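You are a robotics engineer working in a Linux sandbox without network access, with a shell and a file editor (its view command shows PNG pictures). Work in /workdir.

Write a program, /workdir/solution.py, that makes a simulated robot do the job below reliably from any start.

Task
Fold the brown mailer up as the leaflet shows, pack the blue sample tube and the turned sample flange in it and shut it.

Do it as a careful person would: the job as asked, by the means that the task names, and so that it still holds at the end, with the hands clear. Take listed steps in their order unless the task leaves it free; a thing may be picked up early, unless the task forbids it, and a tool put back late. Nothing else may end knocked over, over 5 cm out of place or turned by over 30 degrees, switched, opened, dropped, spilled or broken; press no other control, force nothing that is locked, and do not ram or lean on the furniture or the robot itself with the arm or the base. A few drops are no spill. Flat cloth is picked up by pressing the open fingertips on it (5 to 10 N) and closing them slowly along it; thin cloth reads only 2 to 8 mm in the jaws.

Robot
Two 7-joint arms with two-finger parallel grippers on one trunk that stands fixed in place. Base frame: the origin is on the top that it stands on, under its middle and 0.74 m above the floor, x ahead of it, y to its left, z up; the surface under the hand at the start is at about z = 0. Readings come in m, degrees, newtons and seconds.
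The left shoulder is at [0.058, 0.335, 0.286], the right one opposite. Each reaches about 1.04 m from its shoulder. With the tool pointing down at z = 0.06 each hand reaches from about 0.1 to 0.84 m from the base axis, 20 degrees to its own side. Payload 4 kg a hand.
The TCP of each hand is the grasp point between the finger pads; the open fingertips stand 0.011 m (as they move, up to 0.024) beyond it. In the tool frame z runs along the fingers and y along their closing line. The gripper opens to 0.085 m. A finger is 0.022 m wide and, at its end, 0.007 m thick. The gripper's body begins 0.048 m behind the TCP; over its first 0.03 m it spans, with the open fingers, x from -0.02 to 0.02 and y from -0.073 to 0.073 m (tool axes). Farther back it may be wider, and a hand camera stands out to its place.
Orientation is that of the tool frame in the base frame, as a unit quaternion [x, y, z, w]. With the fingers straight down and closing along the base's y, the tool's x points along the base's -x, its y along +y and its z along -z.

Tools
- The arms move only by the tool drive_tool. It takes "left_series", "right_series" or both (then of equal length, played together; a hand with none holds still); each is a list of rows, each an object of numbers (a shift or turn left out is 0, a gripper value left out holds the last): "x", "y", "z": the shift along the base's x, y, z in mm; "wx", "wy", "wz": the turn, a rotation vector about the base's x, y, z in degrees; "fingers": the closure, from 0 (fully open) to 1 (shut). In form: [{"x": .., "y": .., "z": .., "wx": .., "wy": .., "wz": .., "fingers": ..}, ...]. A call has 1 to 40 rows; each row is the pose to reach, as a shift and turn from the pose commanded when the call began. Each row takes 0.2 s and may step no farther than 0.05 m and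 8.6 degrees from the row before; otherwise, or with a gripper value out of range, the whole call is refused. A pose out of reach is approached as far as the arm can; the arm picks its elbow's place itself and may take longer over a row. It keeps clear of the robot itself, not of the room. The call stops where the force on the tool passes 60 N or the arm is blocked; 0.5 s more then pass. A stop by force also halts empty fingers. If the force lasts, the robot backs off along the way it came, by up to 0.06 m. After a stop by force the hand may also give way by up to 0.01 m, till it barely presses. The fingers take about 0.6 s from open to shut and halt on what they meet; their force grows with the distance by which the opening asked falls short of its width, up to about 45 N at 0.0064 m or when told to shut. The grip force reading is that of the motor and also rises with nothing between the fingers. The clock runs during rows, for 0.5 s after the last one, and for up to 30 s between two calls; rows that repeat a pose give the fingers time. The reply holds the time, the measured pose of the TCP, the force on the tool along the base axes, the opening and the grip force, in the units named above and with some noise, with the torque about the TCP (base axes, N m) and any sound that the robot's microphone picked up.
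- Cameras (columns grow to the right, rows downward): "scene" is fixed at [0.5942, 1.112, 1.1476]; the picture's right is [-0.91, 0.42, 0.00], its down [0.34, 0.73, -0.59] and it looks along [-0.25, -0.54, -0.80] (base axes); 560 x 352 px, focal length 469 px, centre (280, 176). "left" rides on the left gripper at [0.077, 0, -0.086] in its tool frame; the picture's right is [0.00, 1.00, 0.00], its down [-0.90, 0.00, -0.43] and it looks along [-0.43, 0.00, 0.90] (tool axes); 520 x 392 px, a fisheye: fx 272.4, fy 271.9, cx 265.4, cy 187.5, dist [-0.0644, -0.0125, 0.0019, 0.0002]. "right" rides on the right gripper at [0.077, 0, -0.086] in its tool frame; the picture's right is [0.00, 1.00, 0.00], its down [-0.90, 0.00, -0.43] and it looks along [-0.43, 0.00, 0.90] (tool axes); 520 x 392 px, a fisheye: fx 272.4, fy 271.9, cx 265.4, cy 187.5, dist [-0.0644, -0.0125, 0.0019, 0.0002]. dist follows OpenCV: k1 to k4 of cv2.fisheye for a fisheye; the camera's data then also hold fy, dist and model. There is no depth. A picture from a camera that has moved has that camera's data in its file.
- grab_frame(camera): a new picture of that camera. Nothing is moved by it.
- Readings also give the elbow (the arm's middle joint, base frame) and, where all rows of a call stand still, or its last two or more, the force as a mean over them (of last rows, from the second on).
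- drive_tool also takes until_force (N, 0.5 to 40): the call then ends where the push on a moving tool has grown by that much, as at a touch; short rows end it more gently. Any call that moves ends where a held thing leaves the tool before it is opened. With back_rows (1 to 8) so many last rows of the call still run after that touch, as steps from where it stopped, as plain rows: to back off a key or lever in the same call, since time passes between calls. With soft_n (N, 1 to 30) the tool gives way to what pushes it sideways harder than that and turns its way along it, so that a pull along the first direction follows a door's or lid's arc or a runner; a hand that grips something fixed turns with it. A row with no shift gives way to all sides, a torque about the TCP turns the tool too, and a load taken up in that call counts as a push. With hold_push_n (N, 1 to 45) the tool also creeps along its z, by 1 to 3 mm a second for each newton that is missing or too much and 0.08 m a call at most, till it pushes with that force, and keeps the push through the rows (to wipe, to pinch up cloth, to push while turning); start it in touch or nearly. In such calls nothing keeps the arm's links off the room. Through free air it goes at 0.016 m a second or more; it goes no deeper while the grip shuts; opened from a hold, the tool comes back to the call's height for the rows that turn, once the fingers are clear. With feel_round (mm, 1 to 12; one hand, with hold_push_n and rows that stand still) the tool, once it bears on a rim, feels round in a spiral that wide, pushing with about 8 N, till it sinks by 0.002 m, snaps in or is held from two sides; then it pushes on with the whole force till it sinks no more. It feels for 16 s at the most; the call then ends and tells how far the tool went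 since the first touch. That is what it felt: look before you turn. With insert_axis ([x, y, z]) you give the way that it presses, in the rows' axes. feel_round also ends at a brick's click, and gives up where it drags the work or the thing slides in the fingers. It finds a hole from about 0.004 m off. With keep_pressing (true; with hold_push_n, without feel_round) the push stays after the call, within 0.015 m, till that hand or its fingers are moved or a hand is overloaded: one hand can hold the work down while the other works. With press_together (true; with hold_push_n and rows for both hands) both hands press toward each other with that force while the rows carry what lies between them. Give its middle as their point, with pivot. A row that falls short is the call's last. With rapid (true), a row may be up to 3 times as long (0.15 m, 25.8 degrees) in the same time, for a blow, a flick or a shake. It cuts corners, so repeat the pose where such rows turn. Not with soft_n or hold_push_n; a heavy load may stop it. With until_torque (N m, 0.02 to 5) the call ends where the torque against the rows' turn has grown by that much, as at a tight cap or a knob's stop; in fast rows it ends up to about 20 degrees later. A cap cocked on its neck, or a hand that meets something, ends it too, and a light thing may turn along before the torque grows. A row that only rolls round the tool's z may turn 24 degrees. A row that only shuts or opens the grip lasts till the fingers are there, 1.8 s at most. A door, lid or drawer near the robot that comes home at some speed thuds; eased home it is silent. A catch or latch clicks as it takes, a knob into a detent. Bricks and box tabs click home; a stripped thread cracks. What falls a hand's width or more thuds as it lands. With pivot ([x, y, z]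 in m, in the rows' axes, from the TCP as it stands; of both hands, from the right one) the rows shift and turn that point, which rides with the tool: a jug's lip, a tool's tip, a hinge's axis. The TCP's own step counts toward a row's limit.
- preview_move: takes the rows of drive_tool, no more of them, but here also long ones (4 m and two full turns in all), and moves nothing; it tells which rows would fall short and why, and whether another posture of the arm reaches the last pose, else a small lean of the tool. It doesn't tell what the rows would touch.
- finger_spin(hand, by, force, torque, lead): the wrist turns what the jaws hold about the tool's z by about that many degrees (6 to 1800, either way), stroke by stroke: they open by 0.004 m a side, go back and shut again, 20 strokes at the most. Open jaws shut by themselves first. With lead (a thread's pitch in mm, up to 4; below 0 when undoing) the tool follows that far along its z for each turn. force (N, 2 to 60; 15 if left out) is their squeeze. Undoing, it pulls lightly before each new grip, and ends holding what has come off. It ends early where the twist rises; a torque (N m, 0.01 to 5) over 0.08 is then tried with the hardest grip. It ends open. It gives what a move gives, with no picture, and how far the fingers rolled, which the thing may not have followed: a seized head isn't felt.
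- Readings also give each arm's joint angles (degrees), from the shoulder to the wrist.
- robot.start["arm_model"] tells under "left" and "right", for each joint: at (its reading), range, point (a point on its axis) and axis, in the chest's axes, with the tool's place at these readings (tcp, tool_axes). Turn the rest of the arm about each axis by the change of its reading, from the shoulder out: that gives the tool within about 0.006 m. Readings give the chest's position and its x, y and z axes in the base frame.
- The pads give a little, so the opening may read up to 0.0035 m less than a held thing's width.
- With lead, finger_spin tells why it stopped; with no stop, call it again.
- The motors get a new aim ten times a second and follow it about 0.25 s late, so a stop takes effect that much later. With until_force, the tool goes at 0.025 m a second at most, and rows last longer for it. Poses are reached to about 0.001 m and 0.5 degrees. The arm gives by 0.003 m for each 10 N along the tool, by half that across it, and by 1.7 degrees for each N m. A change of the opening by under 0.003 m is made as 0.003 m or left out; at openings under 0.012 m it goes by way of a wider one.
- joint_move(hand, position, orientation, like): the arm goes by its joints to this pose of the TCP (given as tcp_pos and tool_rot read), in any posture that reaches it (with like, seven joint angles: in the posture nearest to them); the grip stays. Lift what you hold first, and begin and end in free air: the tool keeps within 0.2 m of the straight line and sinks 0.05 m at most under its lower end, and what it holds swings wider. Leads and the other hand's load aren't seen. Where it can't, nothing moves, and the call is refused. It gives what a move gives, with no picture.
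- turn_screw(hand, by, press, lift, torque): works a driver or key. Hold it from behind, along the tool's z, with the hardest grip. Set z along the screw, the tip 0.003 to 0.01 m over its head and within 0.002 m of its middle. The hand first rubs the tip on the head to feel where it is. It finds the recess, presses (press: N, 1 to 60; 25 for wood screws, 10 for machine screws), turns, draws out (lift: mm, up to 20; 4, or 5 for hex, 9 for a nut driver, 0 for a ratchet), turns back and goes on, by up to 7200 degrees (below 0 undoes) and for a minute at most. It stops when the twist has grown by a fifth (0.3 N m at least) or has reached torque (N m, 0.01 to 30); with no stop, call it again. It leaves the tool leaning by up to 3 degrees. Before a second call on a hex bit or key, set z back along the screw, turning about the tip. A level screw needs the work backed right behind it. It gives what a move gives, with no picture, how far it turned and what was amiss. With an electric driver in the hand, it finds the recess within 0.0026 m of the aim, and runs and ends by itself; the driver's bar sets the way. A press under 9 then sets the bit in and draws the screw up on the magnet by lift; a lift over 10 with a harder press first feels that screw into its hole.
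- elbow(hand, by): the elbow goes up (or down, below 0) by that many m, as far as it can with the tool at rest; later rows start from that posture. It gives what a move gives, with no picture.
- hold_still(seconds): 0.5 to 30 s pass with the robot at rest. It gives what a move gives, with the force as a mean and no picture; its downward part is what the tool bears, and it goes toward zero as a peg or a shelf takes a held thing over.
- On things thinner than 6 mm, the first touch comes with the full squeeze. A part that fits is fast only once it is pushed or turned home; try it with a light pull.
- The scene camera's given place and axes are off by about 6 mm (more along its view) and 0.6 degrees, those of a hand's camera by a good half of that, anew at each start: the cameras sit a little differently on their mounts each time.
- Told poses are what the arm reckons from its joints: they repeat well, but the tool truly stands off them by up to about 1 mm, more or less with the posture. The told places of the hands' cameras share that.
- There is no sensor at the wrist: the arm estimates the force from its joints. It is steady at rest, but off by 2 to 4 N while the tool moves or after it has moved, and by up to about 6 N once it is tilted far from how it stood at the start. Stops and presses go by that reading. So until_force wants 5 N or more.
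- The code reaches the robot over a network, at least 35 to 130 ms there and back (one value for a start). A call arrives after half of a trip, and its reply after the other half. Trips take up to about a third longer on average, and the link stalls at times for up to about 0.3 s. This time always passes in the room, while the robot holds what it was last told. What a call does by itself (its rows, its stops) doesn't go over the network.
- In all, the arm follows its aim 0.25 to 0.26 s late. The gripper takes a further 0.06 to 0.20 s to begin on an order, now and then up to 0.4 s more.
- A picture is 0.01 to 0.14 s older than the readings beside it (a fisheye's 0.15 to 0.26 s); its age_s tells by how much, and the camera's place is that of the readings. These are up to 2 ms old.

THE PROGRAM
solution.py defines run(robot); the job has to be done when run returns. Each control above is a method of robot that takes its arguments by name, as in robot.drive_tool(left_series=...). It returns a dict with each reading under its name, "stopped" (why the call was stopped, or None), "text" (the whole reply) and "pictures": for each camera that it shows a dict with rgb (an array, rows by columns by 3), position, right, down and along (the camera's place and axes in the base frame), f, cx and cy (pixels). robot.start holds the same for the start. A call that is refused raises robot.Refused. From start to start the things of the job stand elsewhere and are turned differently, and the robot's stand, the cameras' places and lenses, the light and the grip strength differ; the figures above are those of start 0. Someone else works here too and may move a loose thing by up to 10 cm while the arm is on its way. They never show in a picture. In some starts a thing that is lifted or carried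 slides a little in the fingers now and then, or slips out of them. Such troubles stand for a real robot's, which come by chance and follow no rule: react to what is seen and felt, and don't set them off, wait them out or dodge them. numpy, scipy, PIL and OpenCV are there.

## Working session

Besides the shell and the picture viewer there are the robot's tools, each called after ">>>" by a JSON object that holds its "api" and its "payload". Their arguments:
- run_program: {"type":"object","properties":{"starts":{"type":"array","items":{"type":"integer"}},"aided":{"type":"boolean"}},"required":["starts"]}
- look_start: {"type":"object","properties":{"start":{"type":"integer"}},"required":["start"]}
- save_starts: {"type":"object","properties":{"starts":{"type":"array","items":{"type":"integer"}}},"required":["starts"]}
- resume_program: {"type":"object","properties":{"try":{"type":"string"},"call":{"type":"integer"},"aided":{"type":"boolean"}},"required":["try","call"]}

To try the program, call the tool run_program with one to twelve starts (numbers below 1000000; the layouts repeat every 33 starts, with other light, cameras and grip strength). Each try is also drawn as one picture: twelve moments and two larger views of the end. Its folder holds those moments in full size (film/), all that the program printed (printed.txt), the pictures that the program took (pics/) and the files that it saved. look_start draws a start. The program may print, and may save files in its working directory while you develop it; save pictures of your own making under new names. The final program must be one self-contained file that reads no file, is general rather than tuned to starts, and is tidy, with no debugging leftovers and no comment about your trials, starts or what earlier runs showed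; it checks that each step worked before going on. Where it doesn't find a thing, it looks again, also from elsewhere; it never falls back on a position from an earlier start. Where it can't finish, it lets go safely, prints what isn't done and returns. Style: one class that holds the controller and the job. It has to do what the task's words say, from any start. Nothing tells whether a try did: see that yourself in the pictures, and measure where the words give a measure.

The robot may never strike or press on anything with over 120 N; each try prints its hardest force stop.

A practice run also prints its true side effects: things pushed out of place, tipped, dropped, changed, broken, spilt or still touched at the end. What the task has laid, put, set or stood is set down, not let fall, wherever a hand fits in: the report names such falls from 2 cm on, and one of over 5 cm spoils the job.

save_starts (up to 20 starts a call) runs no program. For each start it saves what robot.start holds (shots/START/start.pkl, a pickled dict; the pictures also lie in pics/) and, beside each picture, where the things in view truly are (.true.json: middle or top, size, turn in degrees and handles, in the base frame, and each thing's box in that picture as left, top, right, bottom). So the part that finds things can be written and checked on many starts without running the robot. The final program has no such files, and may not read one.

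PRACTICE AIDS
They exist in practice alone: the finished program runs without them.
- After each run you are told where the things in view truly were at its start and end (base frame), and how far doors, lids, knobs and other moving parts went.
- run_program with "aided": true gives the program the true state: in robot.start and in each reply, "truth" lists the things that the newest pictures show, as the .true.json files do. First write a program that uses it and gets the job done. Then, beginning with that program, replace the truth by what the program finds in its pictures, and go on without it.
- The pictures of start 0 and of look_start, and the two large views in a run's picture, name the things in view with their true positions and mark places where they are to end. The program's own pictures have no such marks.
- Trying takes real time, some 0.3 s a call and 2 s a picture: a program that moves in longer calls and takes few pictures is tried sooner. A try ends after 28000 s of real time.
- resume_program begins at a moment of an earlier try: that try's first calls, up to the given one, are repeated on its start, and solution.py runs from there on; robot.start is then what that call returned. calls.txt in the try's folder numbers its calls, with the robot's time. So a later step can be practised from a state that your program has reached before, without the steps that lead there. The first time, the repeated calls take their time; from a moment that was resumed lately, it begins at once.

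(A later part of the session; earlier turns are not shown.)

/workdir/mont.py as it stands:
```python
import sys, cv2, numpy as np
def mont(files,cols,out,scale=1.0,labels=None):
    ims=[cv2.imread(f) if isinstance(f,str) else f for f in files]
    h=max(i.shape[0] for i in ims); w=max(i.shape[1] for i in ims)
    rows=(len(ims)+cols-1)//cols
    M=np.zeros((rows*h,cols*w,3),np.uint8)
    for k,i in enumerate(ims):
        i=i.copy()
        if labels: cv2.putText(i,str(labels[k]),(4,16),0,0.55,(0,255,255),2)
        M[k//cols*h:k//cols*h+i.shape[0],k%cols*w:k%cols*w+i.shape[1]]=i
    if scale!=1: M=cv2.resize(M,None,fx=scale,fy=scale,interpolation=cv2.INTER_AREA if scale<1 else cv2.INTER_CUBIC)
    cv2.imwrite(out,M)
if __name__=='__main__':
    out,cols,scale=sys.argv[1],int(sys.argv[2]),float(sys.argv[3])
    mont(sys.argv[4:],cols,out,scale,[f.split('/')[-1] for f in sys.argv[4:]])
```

```bash
cd /workdir; cat > lay.py <<'E'
import pickle, json, numpy as np, cv2
from mont import mont
def truth(i):
    th={}
    for c in ['scene','left','right']:
        for t in json.load(open(f'shots/{i}/pics/000_{c}.true.json'))['things']: th[t['name']]=t
    return th
half=[(0,-122),(100,-122),(152,-112),(152,-62),(103,-59),(166,-57),(235,-55),(235,55),(166,57),(103,59),(152,62),(152,112),(100,122),(92,122),(140,170),(140,215),(92,236),(90,290),(0,293)]
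poly=np.array(half+[(-x,y) for x,y in half[::-1]])/1000
if __name__=='__main__':
  ims=[]
  for i in range(33):
    th=truth(i); im=np.full((200,380,3),255,np.uint8)
    P=lambda p:(int(190-p[1]*220),int(165-p[0]*220))
    m=th['brown mailer']; a=np.radians(m['yaw']); R=np.array([[np.cos(a),-np.sin(a)],[np.sin(a),np.cos(a)]])
    cv2.fillPoly(im,[np.array([P(p) for p in poly@R.T+m['centre'][:2]])],(100,170,220))
    cv2.circle(im,P(m['centre']),2,(0,0,0),-1)
    for y in (.33,-.33): cv2.circle(im,P((.06,y)),11,(120,120,120),2)
    cv2.circle(im,P((0,0)),9,(60,60,60),2)
    for n,col in [('leaflet',(0,160,0)),('blue sample tube',(255,0,0)),('turned sample flange',(0,0,255)),('tape measure',(0,0,0))]:
        if n in th:
            t=th[n]; a=np.radians(t['yaw']); R=np.array([[np.cos(a),-np.sin(a)],[np.sin(a),np.cos(a)]])
            q=np.array([[1,1],[1,-1],[-1,-1],[-1,1]])*np.array(t['size'][:2])/2
            cv2.polylines(im,[np.array([P(p) for p in q@R.T+t['centre'][:2]])],True,col,1)
    cv2.putText(im,f"{i} {m['centre'][:2]} {m['yaw']}",(4,195),0,0.45,(0,0,0),1)
    cv2.rectangle(im,(0,0),(379,199),(0,0,0))
    ims.append(im); print(i,[n for n in th if 'mailer' not in n])
  mont(ims,5,'v/a.png')
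E
python3 lay.py | awk '{$1="";print}' | sort | uniq -c
```

```text
      1  ['blue sample tube', 'leaflet']
      9  ['blue sample tube', 'turned sample flange', 'leaflet', 'tape measure']
     21  ['blue sample tube', 'turned sample flange', 'leaflet']
      2  ['blue sample tube', 'turned sample flange', 'tape measure', 'leaflet']
```

View /workdir/v/a.png

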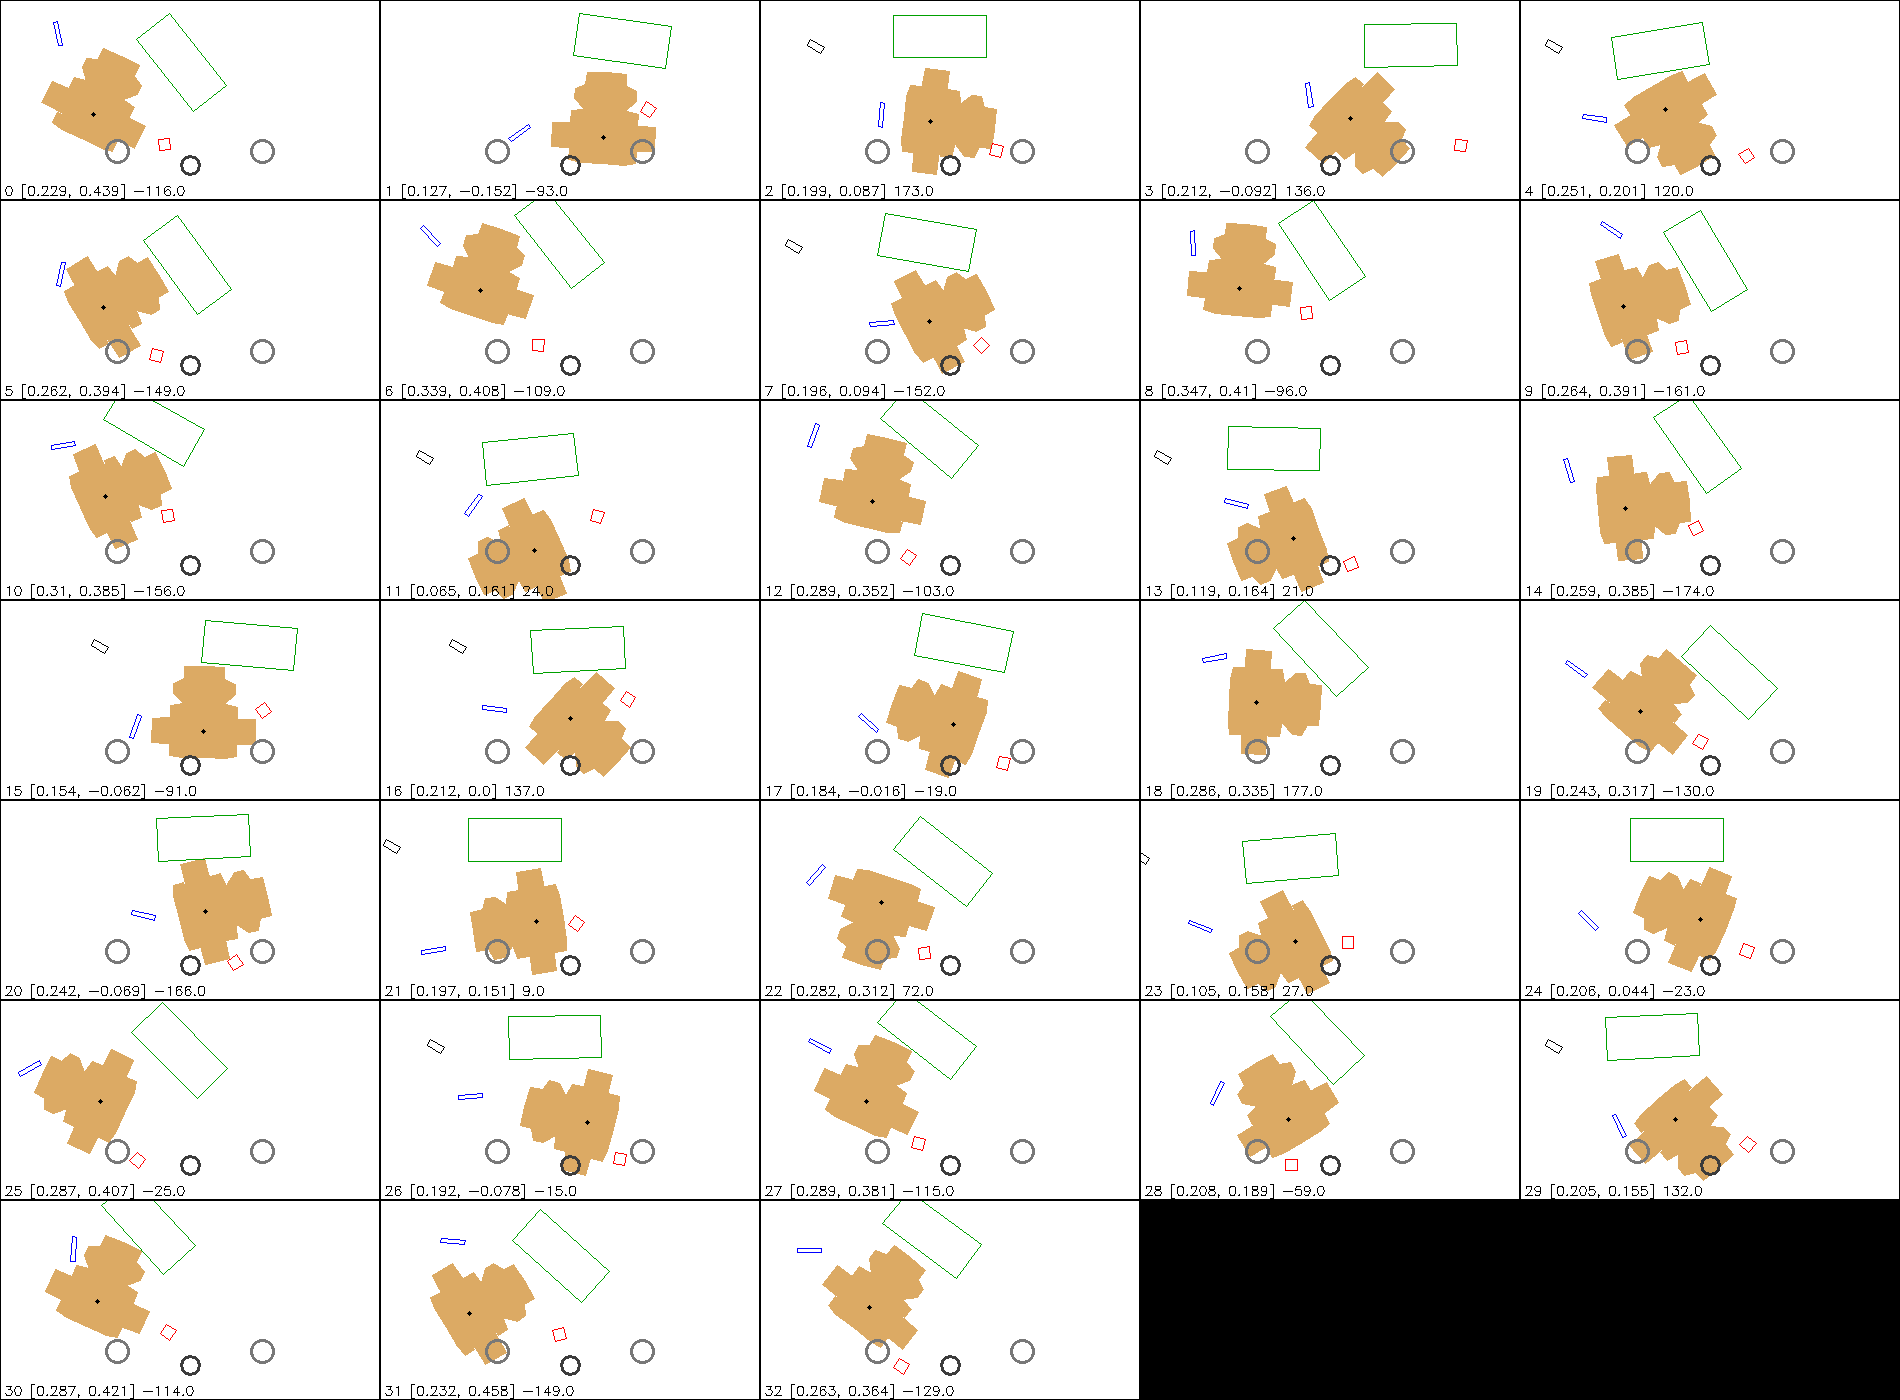

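```bash
cd /workdir; cat > base.py <<'E'
import numpy as np, cv2, pickle, time
from scipy.spatial.transform import Rotation as Rot
np.set_printoptions(precision=4,suppress=True,linewidth=200)
DOWN=np.diag([-1.,1,-1])
def rot(ax,deg): return Rot.from_euler(ax,deg,degrees=True).as_matrix()
def rv(v,deg): v=np.array(v,float); return Rot.from_rotvec(v/np.linalg.norm(v)*np.radians(deg)).as_matrix()
class Base:
    def __init__(s,robot):
        s.r=robot; s.last=robot.start; s.n=0
        s.cmd={h:s.meas(h) for h in ('left','right')}
    def meas(s,h): return np.array(s.last[h+'_tcp_pos']),Rot.from_quat(s.last[h+'_tool_rot']).as_matrix()
    def go(s,step=0.04,turn=8.0,**kw):
        "left=[(p,R,fingers)...]"
        ways={h:kw.pop(h) for h in ('left','right') if h in kw}
        n=max(len(w) for w in ways.values())
        cur=dict(s.cmd); rows={h:[] for h in ways}
        for k in range(n):
            m=1; tg={}
            for h,w in ways.items():
                p,R,*f=w[min(k,len(w)-1)]; p0,R0=cur[h]
                p=p0 if p is None else np.array(p,float); R=R0 if R is None else R
                d=Rot.from_matrix(R@R0.T).as_rotvec(); tg[h]=(p,R,f,d)
                m=max(m,int(np.ceil(np.linalg.norm(p-p0)/step-1e-6)),int(np.ceil(np.degrees(np.linalg.norm(d))/turn-1e-6)))
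            for h,(p,R,f,d) in tg.items():
                p0,R0=cur[h]
                for j in range(1,m+1): rows[h].append((p0+(p-p0)*j/m,Rot.from_rotvec(d*j/m).as_matrix()@R0,f[0] if f else None))
                cur[h]=(p,R)
        N=len(next(iter(rows.values())))
        for a in range(0,N,40):
            args=dict(kw)
            for h in rows:
                p0,R0=s.cmd[h]; L=[]
                for p,R,f in rows[h][a:a+40]:
                    d=(p-p0)*1000; w=Rot.from_matrix(R@R0.T).as_rotvec(degrees=True)
                    row=dict(x=float(d[0]),y=float(d[1]),z=float(d[2]),wx=float(w[0]),wy=float(w[1]),wz=float(w[2]))
                    if f is not None: row['fingers']=float(f)
                    L.append(row)
                args[h+'_series']=L
            s.last=s.r.drive_tool(**args)
            for h in rows:
                s.cmd[h]=rows[h][a:a+40][-1][:2]
                e=s.meas(h)[0]-s.cmd[h][0]
                if s.last['stopped']: s.cmd[h]=s.meas(h)
                print(' ',h,'t',s.last['clock'],'at',s.meas(h)[0],'err',(e*1000).round(1),'F',s.last[h+'_wrist_force'],'op',s.last[h+'_opening'],s.last['stopped'] or '')
            if s.last['stopped']: return False
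        return True
    def pic(s,cam,name=None):
        r=s.r.grab_frame(camera=cam); p=r['pictures'][cam]
        if name: pickle.dump((p,r.get('truth')),open(name+'.pkl','wb'))
        return p
E
cat > job.py <<'E'
def run(robot):
    b=Base(robot)
    n=np.array([-0.89,0,0.45]); u=np.array([0.45,0,0.89]); c0=np.array([0.555,0.046,0.133])
    b.go(left=[([0.3,0.6,0.35],None)])
    print(b.last['text'], b.last.keys(), b.last['pictures'].keys())
    R=rot('y',-30)@DOWN
    k=0
    for du in (0.09,0.0,-0.06):
        for dy in ((0.13,0,-0.13) if du!=0 else (-0.13,0,0.13)):
            cam=c0+u*du+[0,dy,0]+n*0.19
            b.go(right=[(cam-R@[0.077,0,-0.086],R)])
            b.pic('right',f'leaf{k}'); k+=1
    b.go(right=[([0.3,-0.05,0.2],None)])
    R=rot('y',25)@DOWN
    for cam in ([0.3,0.08,0.3],[0.3,-0.05,0.3],[0.33,0.09,0.18],[0.33,0.0,0.18],[0.33,0.18,0.18],[0.3,-0.12,0.18]):
        b.go(right=[(np.array(cam)-R@[0.077,0,-0.086],R)])
        b.pic('right',f'blank{k}'); k+=1
    print(b.last['text'])
E
cat base.py job.py > solution.py
```

```text
(no output)
```

>>> {"api": "run_program", "payload": {"starts": [2], "aided": true}}

```text
start 2: the program ran to its end; ended at 33 s after 32 calls; force stops 0; side effects: none; picture: runs/003_start2/film.png
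truly, at the start (base frame, m): brown mailer middle [0.199, 0.087, 0.002], turned 173.0 degrees; blue sample tube middle [0.227, 0.312, 0.01], turned 176.0 degrees; brown mailer inside top [0.198, 0.083, 0.003], turned 173.0 degrees; turned sample flange middle [0.067, -0.211, 0.009], turned -105.0 degrees; brown mailer left wall top middle [0.368, 0.068, 0.002], turned to 0.0 degrees (shut 90.0, open 0.0); brown mailer left inner wall middle [0.402, 0.064, 0.002], turned to 0.0 degrees (shut 90.0, open 0.0); brown mailer left outer wall middle [0.333, 0.072, 0.002], turned to -0.0 degrees (shut 90.0, open 0.0); leaflet middle [0.585, 0.046, 0.133], turned -90.0 degrees; brown mailer left back ear middle [0.314, -0.016, 0.002], turned to 0.0 degrees (shut 90.0, open 0.0); brown mailer left front ear middle [0.334, 0.162, 0.002], turned to -0.0 degrees (shut 90.0, open 0.0); brown mailer left lid wing middle [0.293, -0.105, 0.002], turned to 0.0 degrees (shut 90.0, open 0.0); tape measure middle [0.54, 0.61, 0.033], turned -120.0 degrees; brown mailer back wall middle [0.188, -0.003, 0.002], turned to -0.0 degrees (shut 90.0, open 0.0); brown mailer front wall middle [0.209, 0.177, 0.002], turned to 0.0 degrees (shut 90.0, open 0.0); brown mailer lid middle [0.178, -0.091, 0.002], turned to -0.0 degrees (shut 90.0, open 0.0); brown mailer tuck flap middle [0.168, -0.176, 0.002], turned to -0.0 degrees (shut 90.0, open 0.0)
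truly, at the end (base frame, m): brown mailer middle [0.199, 0.087, 0.002], turned 173.0 degrees; blue sample tube middle [0.227, 0.312, 0.01], turned 176.0 degrees; brown mailer inside top [0.198, 0.083, 0.003], turned 173.0 degrees; turned sample flange middle [0.067, -0.211, 0.009], turned -105.0 degrees; brown mailer left lid wing middle [0.293, -0.105, 0.002], turned to 0.0 degrees (shut 90.0, open 0.0); brown mailer left back ear middle [0.314, -0.016, 0.002], turned to 0.0 degrees (shut 90.0, open 0.0); brown mailer lid middle [0.178, -0.091, 0.002], turned to -0.0 degrees (shut 90.0, open 0.0); brown mailer tuck flap middle [0.168, -0.176, 0.002], turned to -0.0 degrees (shut 90.0, open 0.0); brown mailer back wall middle [0.188, -0.003, 0.002], turned to -0.0 degrees (shut 90.0, open 0.0); brown mailer left wall top middle [0.368, 0.068, 0.002], turned to 0.0 degrees (shut 90.0, open 0.0); brown mailer left outer wall middle [0.333, 0.072, 0.002], turned to -0.0 degrees (shut 90.0, open 0.0); brown mailer left inner wall middle [0.402, 0.064, 0.002], turned to 0.0 degrees (shut 90.0, open 0.0); brown mailer right lid wing middle [0.064, -0.078, 0.002], turned to 0.0 degrees (shut 90.0, open 0.0); brown mailer left front ear middle [0.334, 0.162, 0.002], turned to -0.0 degrees (shut 90.0, open 0.0); leaflet middle [0.585, 0.046, 0.133], turned -90.0 degrees; brown mailer right back ear middle [0.063, 0.013, 0.002], turned to 0.0 degrees (shut 90.0, open 0.0)
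truly, parts that move: brown mailer left wall top turns from 90 (shut) to 0 (open) degrees: 0 at the start, 0 to 0 on the way, 0 at the end; brown mailer left inner wall turns from 90 (shut) to 0 (open) degrees: 0 at the start, 0 to 0 on the way, 0 at the end; brown mailer left outer wall turns from 90 (shut) to 0 (open) degrees: -0 at the start, -0 to -0 on the way, -0 at the end; brown mailer left back ear turns from 90 (shut) to 0 (open) degrees: 0 at the start, 0 to 0 on the way, 0 at the end; brown mailer left front ear turns from 90 (shut) to 0 (open) degrees: -0 at the start, -0 to -0 on the way, -0 at the end; brown mailer left lid wing turns from 90 (shut) to 0 (open) degrees: 0 at the start, 0 to 0 on the way, 0 at the end; brown mailer back wall turns from 90 (shut) to 0 (open) degrees: -0 at the start, -0 to -0 on the way, -0 at the end; brown mailer front wall turns from 90 (shut) to 0 (open) degrees: 0 at the start, 0 to 0 on the way, 0 at the end
'right_wrist_force', 'right_ft_torque', 'right_opening', 'right_finger_force', 'right_joint angles', 'right_elbow', "left joints allow a turn about the tool's z of", 'chest position', 'chest axes', 'truth', 'pictures']) dict_keys([])
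  right t 4.1 at [0.5364 0.1757 0.263 ] err [ 0.3 -0.3  0.4] F [1.1, -0.9, 0.9] op 0.0853 
  right t 5.7 at [0.5363 0.046  0.262 ] err [ 0.2  0.  -0.6] F [0.9, 0.1, 1.0] op 0.0853 
  right t 7.1 at [ 0.536  -0.0842  0.2624] err [-0.1 -0.2 -0.2] F [1.6, 0.8, 0.4] op 0.0853 
  right t 8.3 at [ 0.4954 -0.0841  0.1822] err [-0.2 -0.1 -0.3] F [0.4, -0.5, -0.1] op 0.0853 
  right t 10.5 at [0.4963 0.0456 0.1833] err [ 0.7 -0.4  0.8] F [1.9, -1.2, 1.7] op 0.0853 
  right t 11.9 at [0.4958 0.1757 0.1819] err [ 0.2 -0.3 -0.6] F [1.4, 0.1, 0.8] op 0.0853 
  right t 13.1 at [0.4689 0.1759 0.1292] err [ 0.3 -0.1  0.1] F [1.5, -1.5, 1.2] op 0.0853 
  right t 15.3 at [0.4691 0.0463 0.1284] err [ 0.5  0.3 -0.7] F [1.1, -0.7, 0.6] op 0.0853 
  right t 16.7 at [ 0.4688 -0.0837  0.1287] err [ 0.2  0.3 -0.4] F [0.6, 0.1, 1.0] op 0.0853 
  right t 18.4 at [ 0.2999 -0.0501  0.1997] err [-0.1 -0.1 -0.3] F [0.3, -0.3, -0.5] op 0.0853 
  right t 21.3 at [0.3337 0.0794 0.1901] err [ 0.3 -0.6  0.6] F [-0.2, -0.9, 1.4] op 0.0853 
  right t 23.4 at [ 0.3335 -0.0496  0.1892] err [ 0.1  0.4 -0.3] F [-0.2, 0.5, 0.0] op 0.0853 
  right t 25.8 at [0.3634 0.0896 0.07  ] err [-0.  -0.4  0.5] F [0.9, -1.2, 0.2] op 0.0853 
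  right t 27.8 at [ 0.3639 -0.0003  0.0687] err [ 0.5 -0.3 -0.8] F [-0.5, -0.1, 0.6] op 0.0853 
  right t 30.3 at [0.3637 0.1797 0.0693] err [ 0.3 -0.3 -0.2] F [0.6, -0.3, -0.8] op 0.0853 
  right t 32.5 at [ 0.3338 -0.1208  0.0696] err [ 0.4 -0.8  0.1] F [2.0, -0.7, 0.1] op 0.0853 
clock: 32.5
left_tcp_pos: [0.3015, 0.5997, 0.35]
left_tool_rot: [0.0, 1.0, 0.0, 0.0]
left_wrist_force: [-1.5, 0.3, -0.5]
left_ft_torque: [-0.12, -0.29, -0.1]
left_opening: 0.0853
left_finger_force: 0.2
left_joint angles: [-7.0, 8.0, 48.4, 92.4, -6.0, 82.3, -124.0]
left_elbow: [0.122, 0.3451, 0.702]
right_tcp_pos: [0.3338, -0.1208, 0.0696]
right_tool_rot: [0.0, 0.976, 0.003, -0.216]
right_wrist_force: [2.0, -0.7, 0.1]
right_ft_torque: [0.23, 0.57, 0.03]
right_opening: 0.0853
right_finger_force: 0.1
right_joint angles: [26.7, 40.3, -0.5, 104.2, -13.0, 58.4, 162.0]
right_elbow: [0.3061, -0.213, 0.6069]
right joints allow a turn about the tool's z of: [360.0, -100.0]
chest position: [-0.0001, -0.0, 0.2859]
chest axes: [[1.0, 0.0, 0.0], [0.0, 1.0, 0.0], [0.0, 0.0, 1.0]]
```

```bash
cd /workdir; ls runs/003_start2 runs/003_start2/*/ | head -70; head -c 1800 runs/003_start2/printed.txt; cat > cam.py <<'E'
import numpy as np, cv2, pickle
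def project(p,X):
    d=np.asarray(X,float)-p['position']; x=d@p['right']; y=d@p['down']; z=d@p['along']
    if p.get('model')=='fisheye':
        r=np.hypot(x,y)+1e-12; t=np.arctan2(r,z); k=p['dist']; t2=t*t
        td=t*(1+t2*(k[0]+t2*(k[1]+t2*(k[2]+t2*k[3]))))
        td=np.where(t<1.35,td,50)
        return np.stack([p['cx']+p['f']*td*x/r,p['cy']+p['fy']*td*y/r],-1)
    z=np.maximum(z,1e-6)
    return np.stack([p['cx']+p['f']*x/z,p['cy']+p['f']*y/z],-1)
def plane(p,o,ex,ey,W,H,res):
    g=np.stack(np.meshgrid((np.arange(W)-(W-1)/2)*res,(np.arange(H)-(H-1)/2)*res),-1)
    X=np.array(o)+g[...,:1]*np.array(ex)+g[...,1:]*np.array(ey)
    uv=project(p,X).astype(np.float32)
    return cv2.remap(p['rgb'][...,::-1],uv[...,0],uv[...,1],cv2.INTER_CUBIC)
E
python3 - <<'E'
from cam import *; from mont import mont
ims=[]
for k in range(9):
    p,_=pickle.load(open(f'runs/003_start2/leaf{k}.pkl','rb'))
    ims.append(cv2.rotate(p['rgb'][...,::-1].copy(),cv2.ROTATE_180))
mont(ims,3,'v/a.png',1.2)
E
```

```text
runs/003_start2:
blank10.pkl
blank11.pkl
blank12.pkl
blank13.pkl
blank14.pkl
blank9.pkl
calls.txt
film
film.png
leaf0.pkl
leaf1.pkl
leaf2.pkl
leaf3.pkl
leaf4.pkl
leaf5.pkl
leaf6.pkl
leaf7.pkl
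leaf8.pkl
pics
printed.txt
solution.py

runs/003_start2/film/:
00_0s.png
01_6s.png
02_6s.png
03_12s.png
04_12s.png
05_18s.png
06_18s.png
07_23s.png
08_23s.png
09_30s.png
10_30s.png
11_33s.png

runs/003_start2/pics/:
000_left.json
000_left.png
000_right.json
000_right.png
000_scene.json
000_scene.png
003_right.json
003_right.png
006_right.json
006_right.png
008_right.json
008_right.png
010_right.json
010_right.png
012_right.json
012_right.png
015_right.json
015_right.png
017_right.json
017_right.png
019_right.json
019_right.png
021_right.json
021_right.png
025_right.json
025_right.png
028_right.json
028_right.png
030_right.json
030_right.png
032_right.json
032_right.png
  left t 2.3 at [0.3016 0.5996 0.3501] err [ 1.6 -0.4  0.1] F [-1.5, 0.3, -0.7] op 0.0853 
clock: 2.3
left_tcp_pos: [0.3016, 0.5996, 0.3501]
left_tool_rot: [0.0, 1.0, 0.001, 0.0]
left_wrist_force: [-1.5, 0.3, -0.7]
left_ft_torque: [-0.07, -0.3, -0.1]
left_opening: 0.0853
left_finger_force: 0.1
left_joint angles: [-7.0, 7.9, 48.4, 92.3, -6.0, 82.3, -124.1]
left_elbow: [0.121, 0.3451, 0.702]
right_tcp_pos: [0.3749, 0.0304, 0.2671]
right_tool_rot: [0.0, 1.0, 0.0, 0.0]
right_wrist_force: [0.0, 0.0, 0.0]
right_ft_torque: [0.0, -0.01, 0.01]
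right_opening: 0.0853
right_finger_force: 0.2
right_joint angles: [48.8, 25.0, 0.1, 81.8, -0.1, 73.2, 131.4]
right_elbow: [0.1809, -0.2001, 0.667]
left joints allow a turn about the tool's z of: [300.0, -50.0]
chest position: [-0.0001, -0.0, 0.2859]
chest axes: [[1.0, 0.0, 0.0], [0.0, 1.0, 0.0], [0.0, 0.0, 1.0]] dict_keys(['stopped', 'text', 'clock', 'left_tcp_pos', 'left_tool_rot', 'left_wrist_force', 'left_ft_torque', 'left_opening', 'left_finger_force', 'left_joint angles', 'left_elbow', 'right_tcp_pos', 'right_tool_rot', 'right_wrist_force', 'right_ft_torque', 'right_opening', 'right_finger_force', 'right_joint angles', 'right_elbow', "left joints allow a turn about the tool's z of", 'chest position', 'chest axes', 'truth', 'pictures']) dict_keys([])
  right t 4.1 at [0.5364 0.1757 0.263 ] err [ 0.3 -0.3  0.4] F [1.1, -0.9, 0.9] op 0.0853 
  right t 5.7 at [0.5363 0.046  0.262 ] err [ 0.2  0.  -0.6] F [0.9, 0.1, 1.0] op 0.0853 
  right t 7.1 at [ 0.536  -0.0842  0.2624] err [-0.1 -0.2 -0.2] F [1.6, 0.8, 0.4] op 0.0853 
  right t 8.3 at [ 0.4954 -0.0841  0.1822] err [-0.2 -0.1 -0.3] F [0.4, -0.5, -0.1] op 0.0853 
  right t 10.5 at [0.4963 0.0456 0.1833] err [ 0.7 -0.4  0.8] F [1.9, -1.2, 1.7] op 0.0853 
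  right t 11.9 at [0.4958 0.1757 
```

View /workdir/v/a.png

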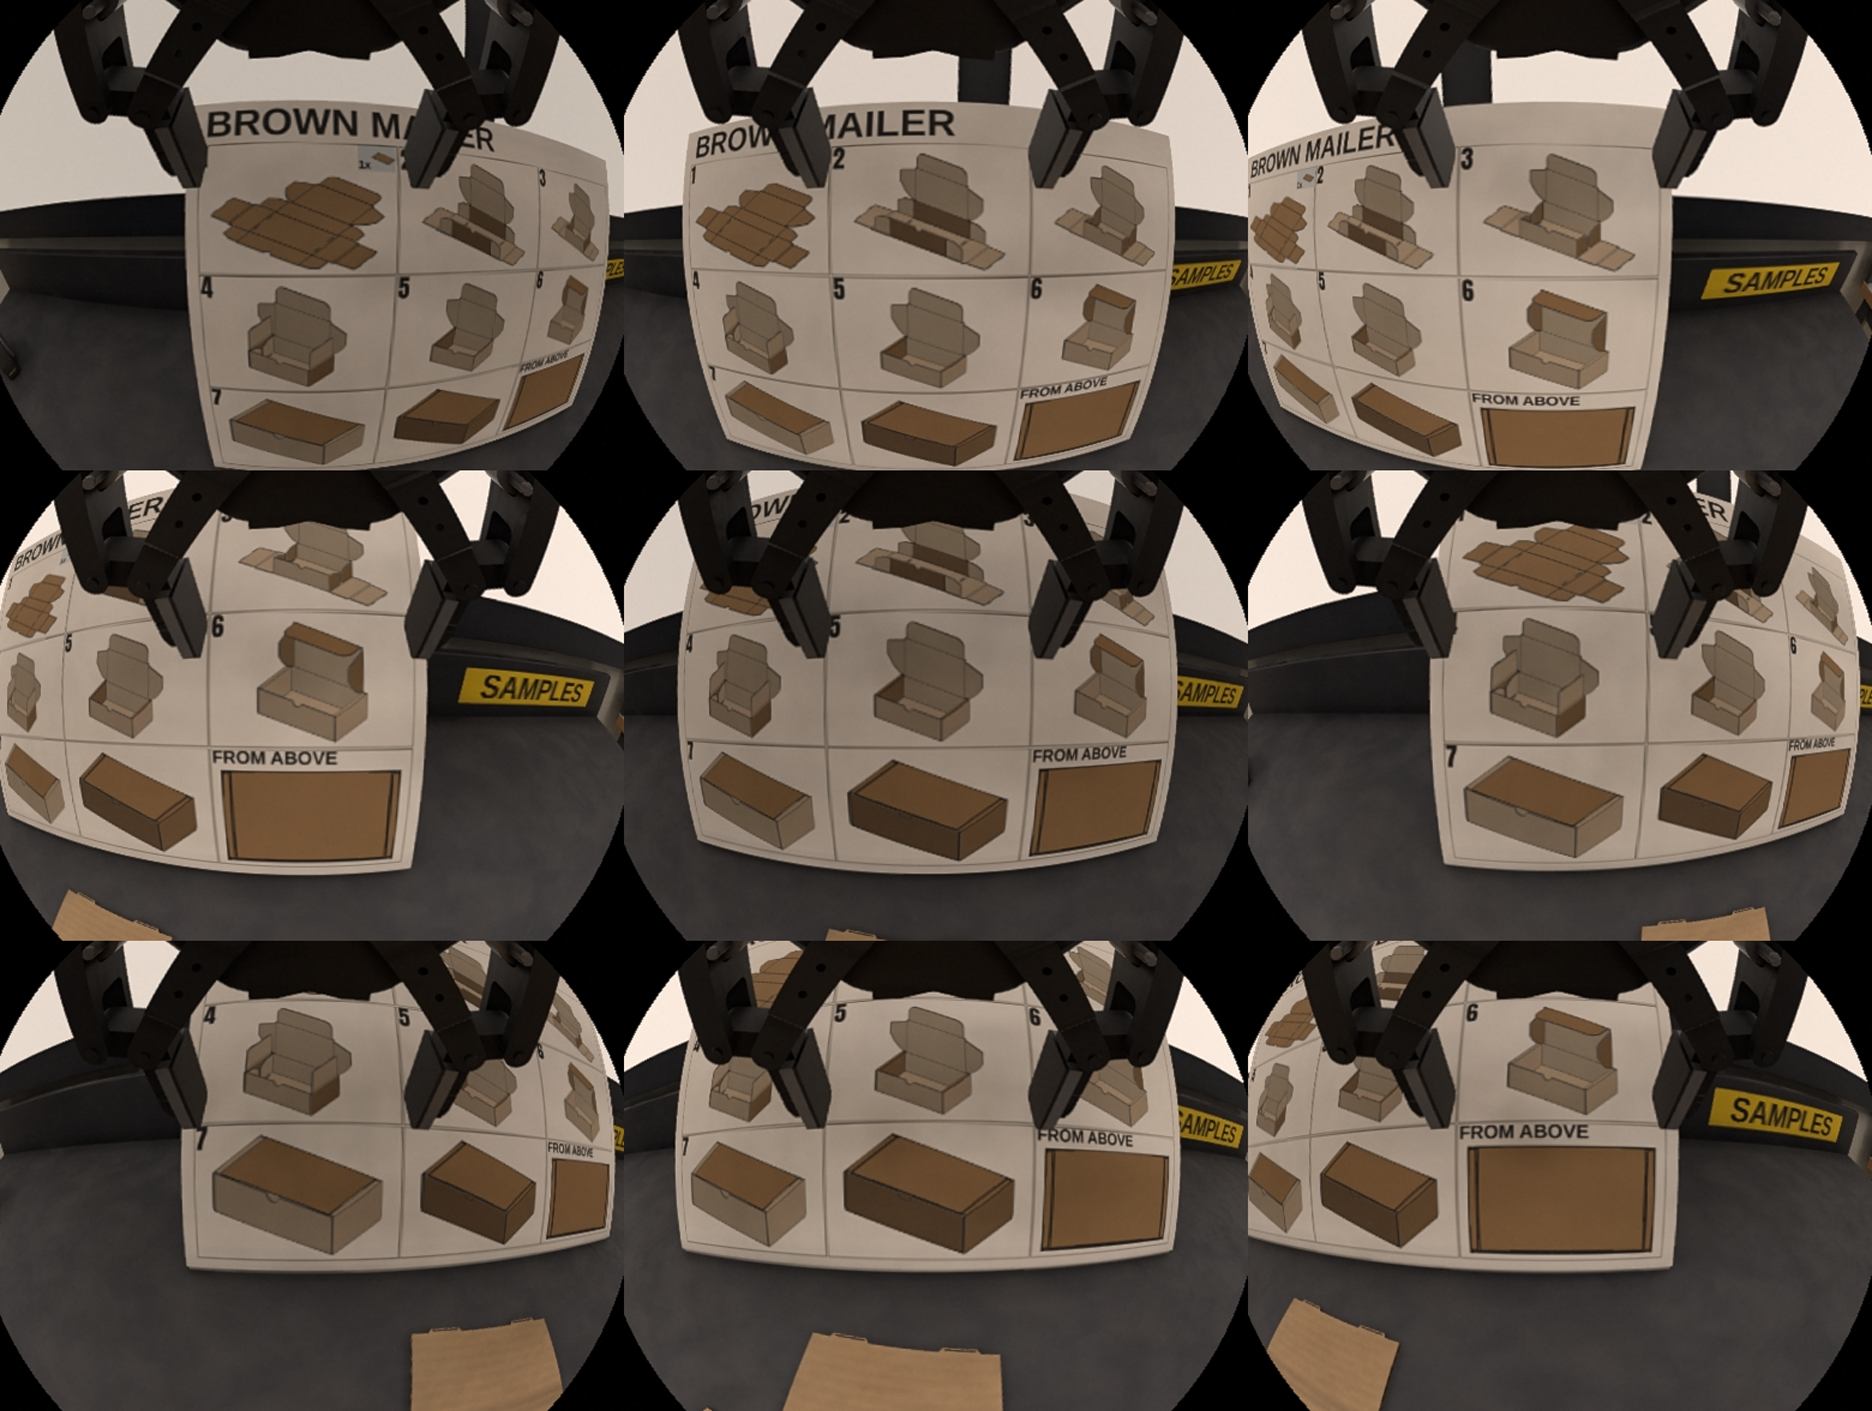

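```bash
cd /workdir; python3 - <<'E'
from cam import *; from mont import mont
a=np.radians(173.4); ex=np.array([np.cos(a),np.sin(a),0]); ey=np.array([-np.sin(a),np.cos(a),0]); c=np.array([0.199,0.087,0.003])
ims=[]
for k in (9,11,12,14):
    p,t=pickle.load(open(f'runs/003_start2/blank{k}.pkl','rb'))
    im=plane(p,c+0.085*ey,ex,-ey,960,860,0.0005)
    for x in range(-240,241,20):
        for y in range(-120,301,20):
            cv2.circle(im,(int(480+x*2),int(430-(y-85)*2)),2 if x%100==0 and y%100==0 else 1,(0,255,0) if x%100==0 or y%100==0 else (255,0,0),-1)
    ims.append(im)
mont(ims,2,'v/a.png',1)
E
```

```text
(no output)
```

View /workdir/v/a.png

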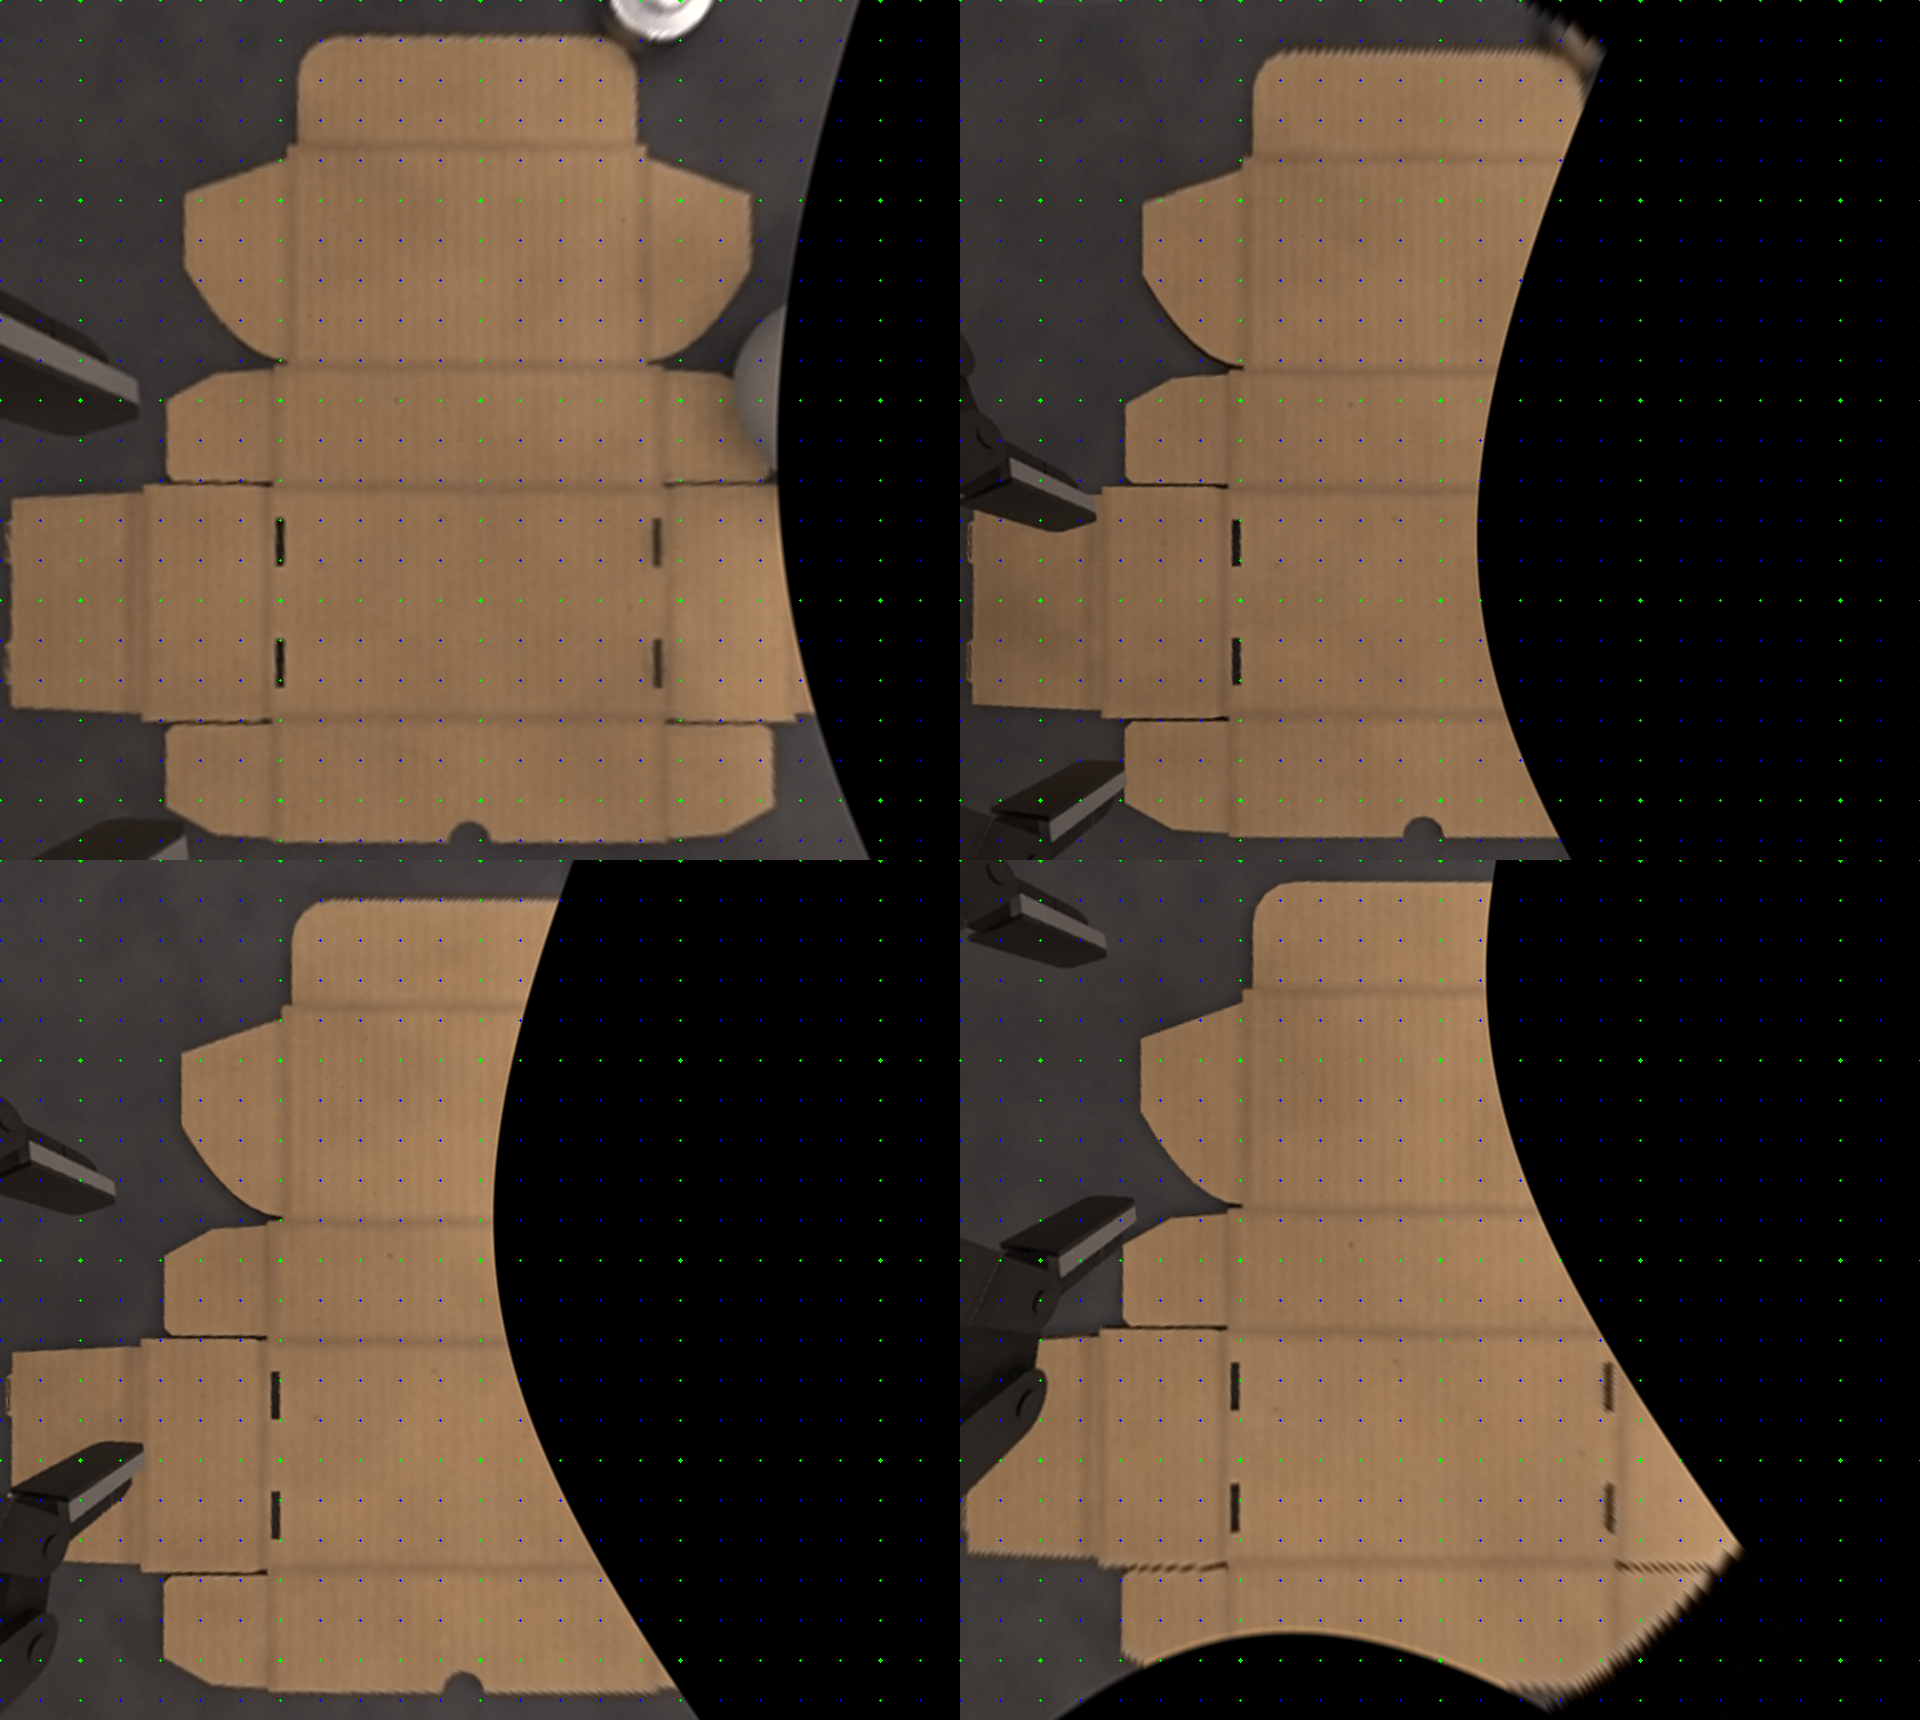

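View /workdir/runs/003_start2/film.png

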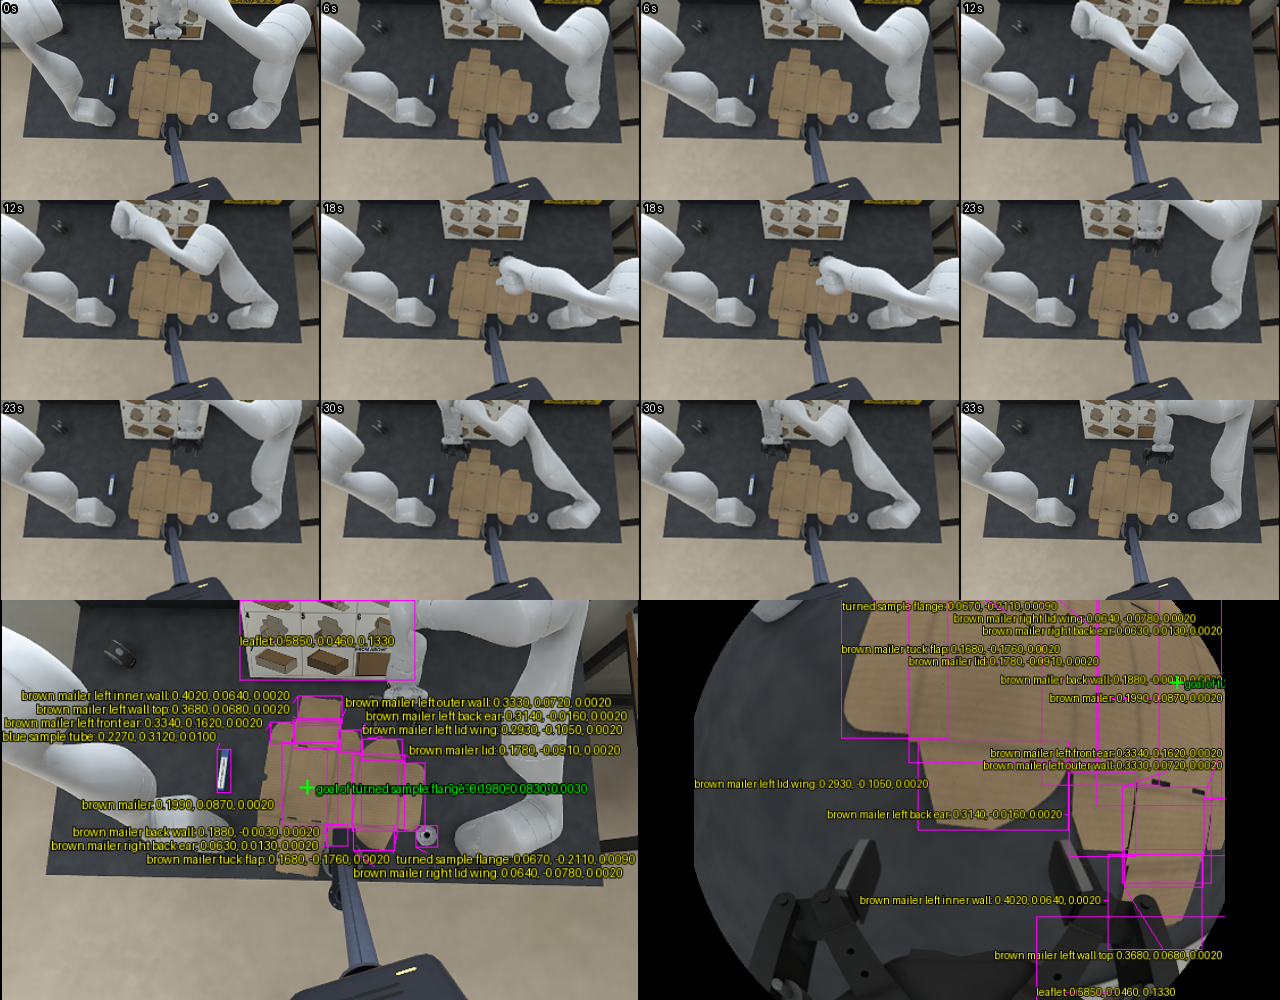

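```bash
cd /workdir; pip list 2>/dev/null; which gcc g++ cc; cat runs/003_start2/calls.txt | head -5; python3 -c "
from mont import *
mont([f'shots/{i}/pics/000_scene.png' for i in range(13,33)],4,'v/a.png',0.85,list(range(13,33)))"
```

```text
1 2.3 s drive_tool
2 4.1 s drive_tool
3 4.1 s grab_frame
4 5.7 s drive_tool
5 5.7 s grab_framewhich: no gcc in (/usr/local/sbin:/usr/local/bin:/usr/sbin:/usr/bin:/sbin:/bin)
which: no g++ in (/usr/local/sbin:/usr/local/bin:/usr/sbin:/usr/bin:/sbin:/bin)
which: no cc in (/usr/local/sbin:/usr/local/bin:/usr/sbin:/usr/bin:/sbin:/bin)
```

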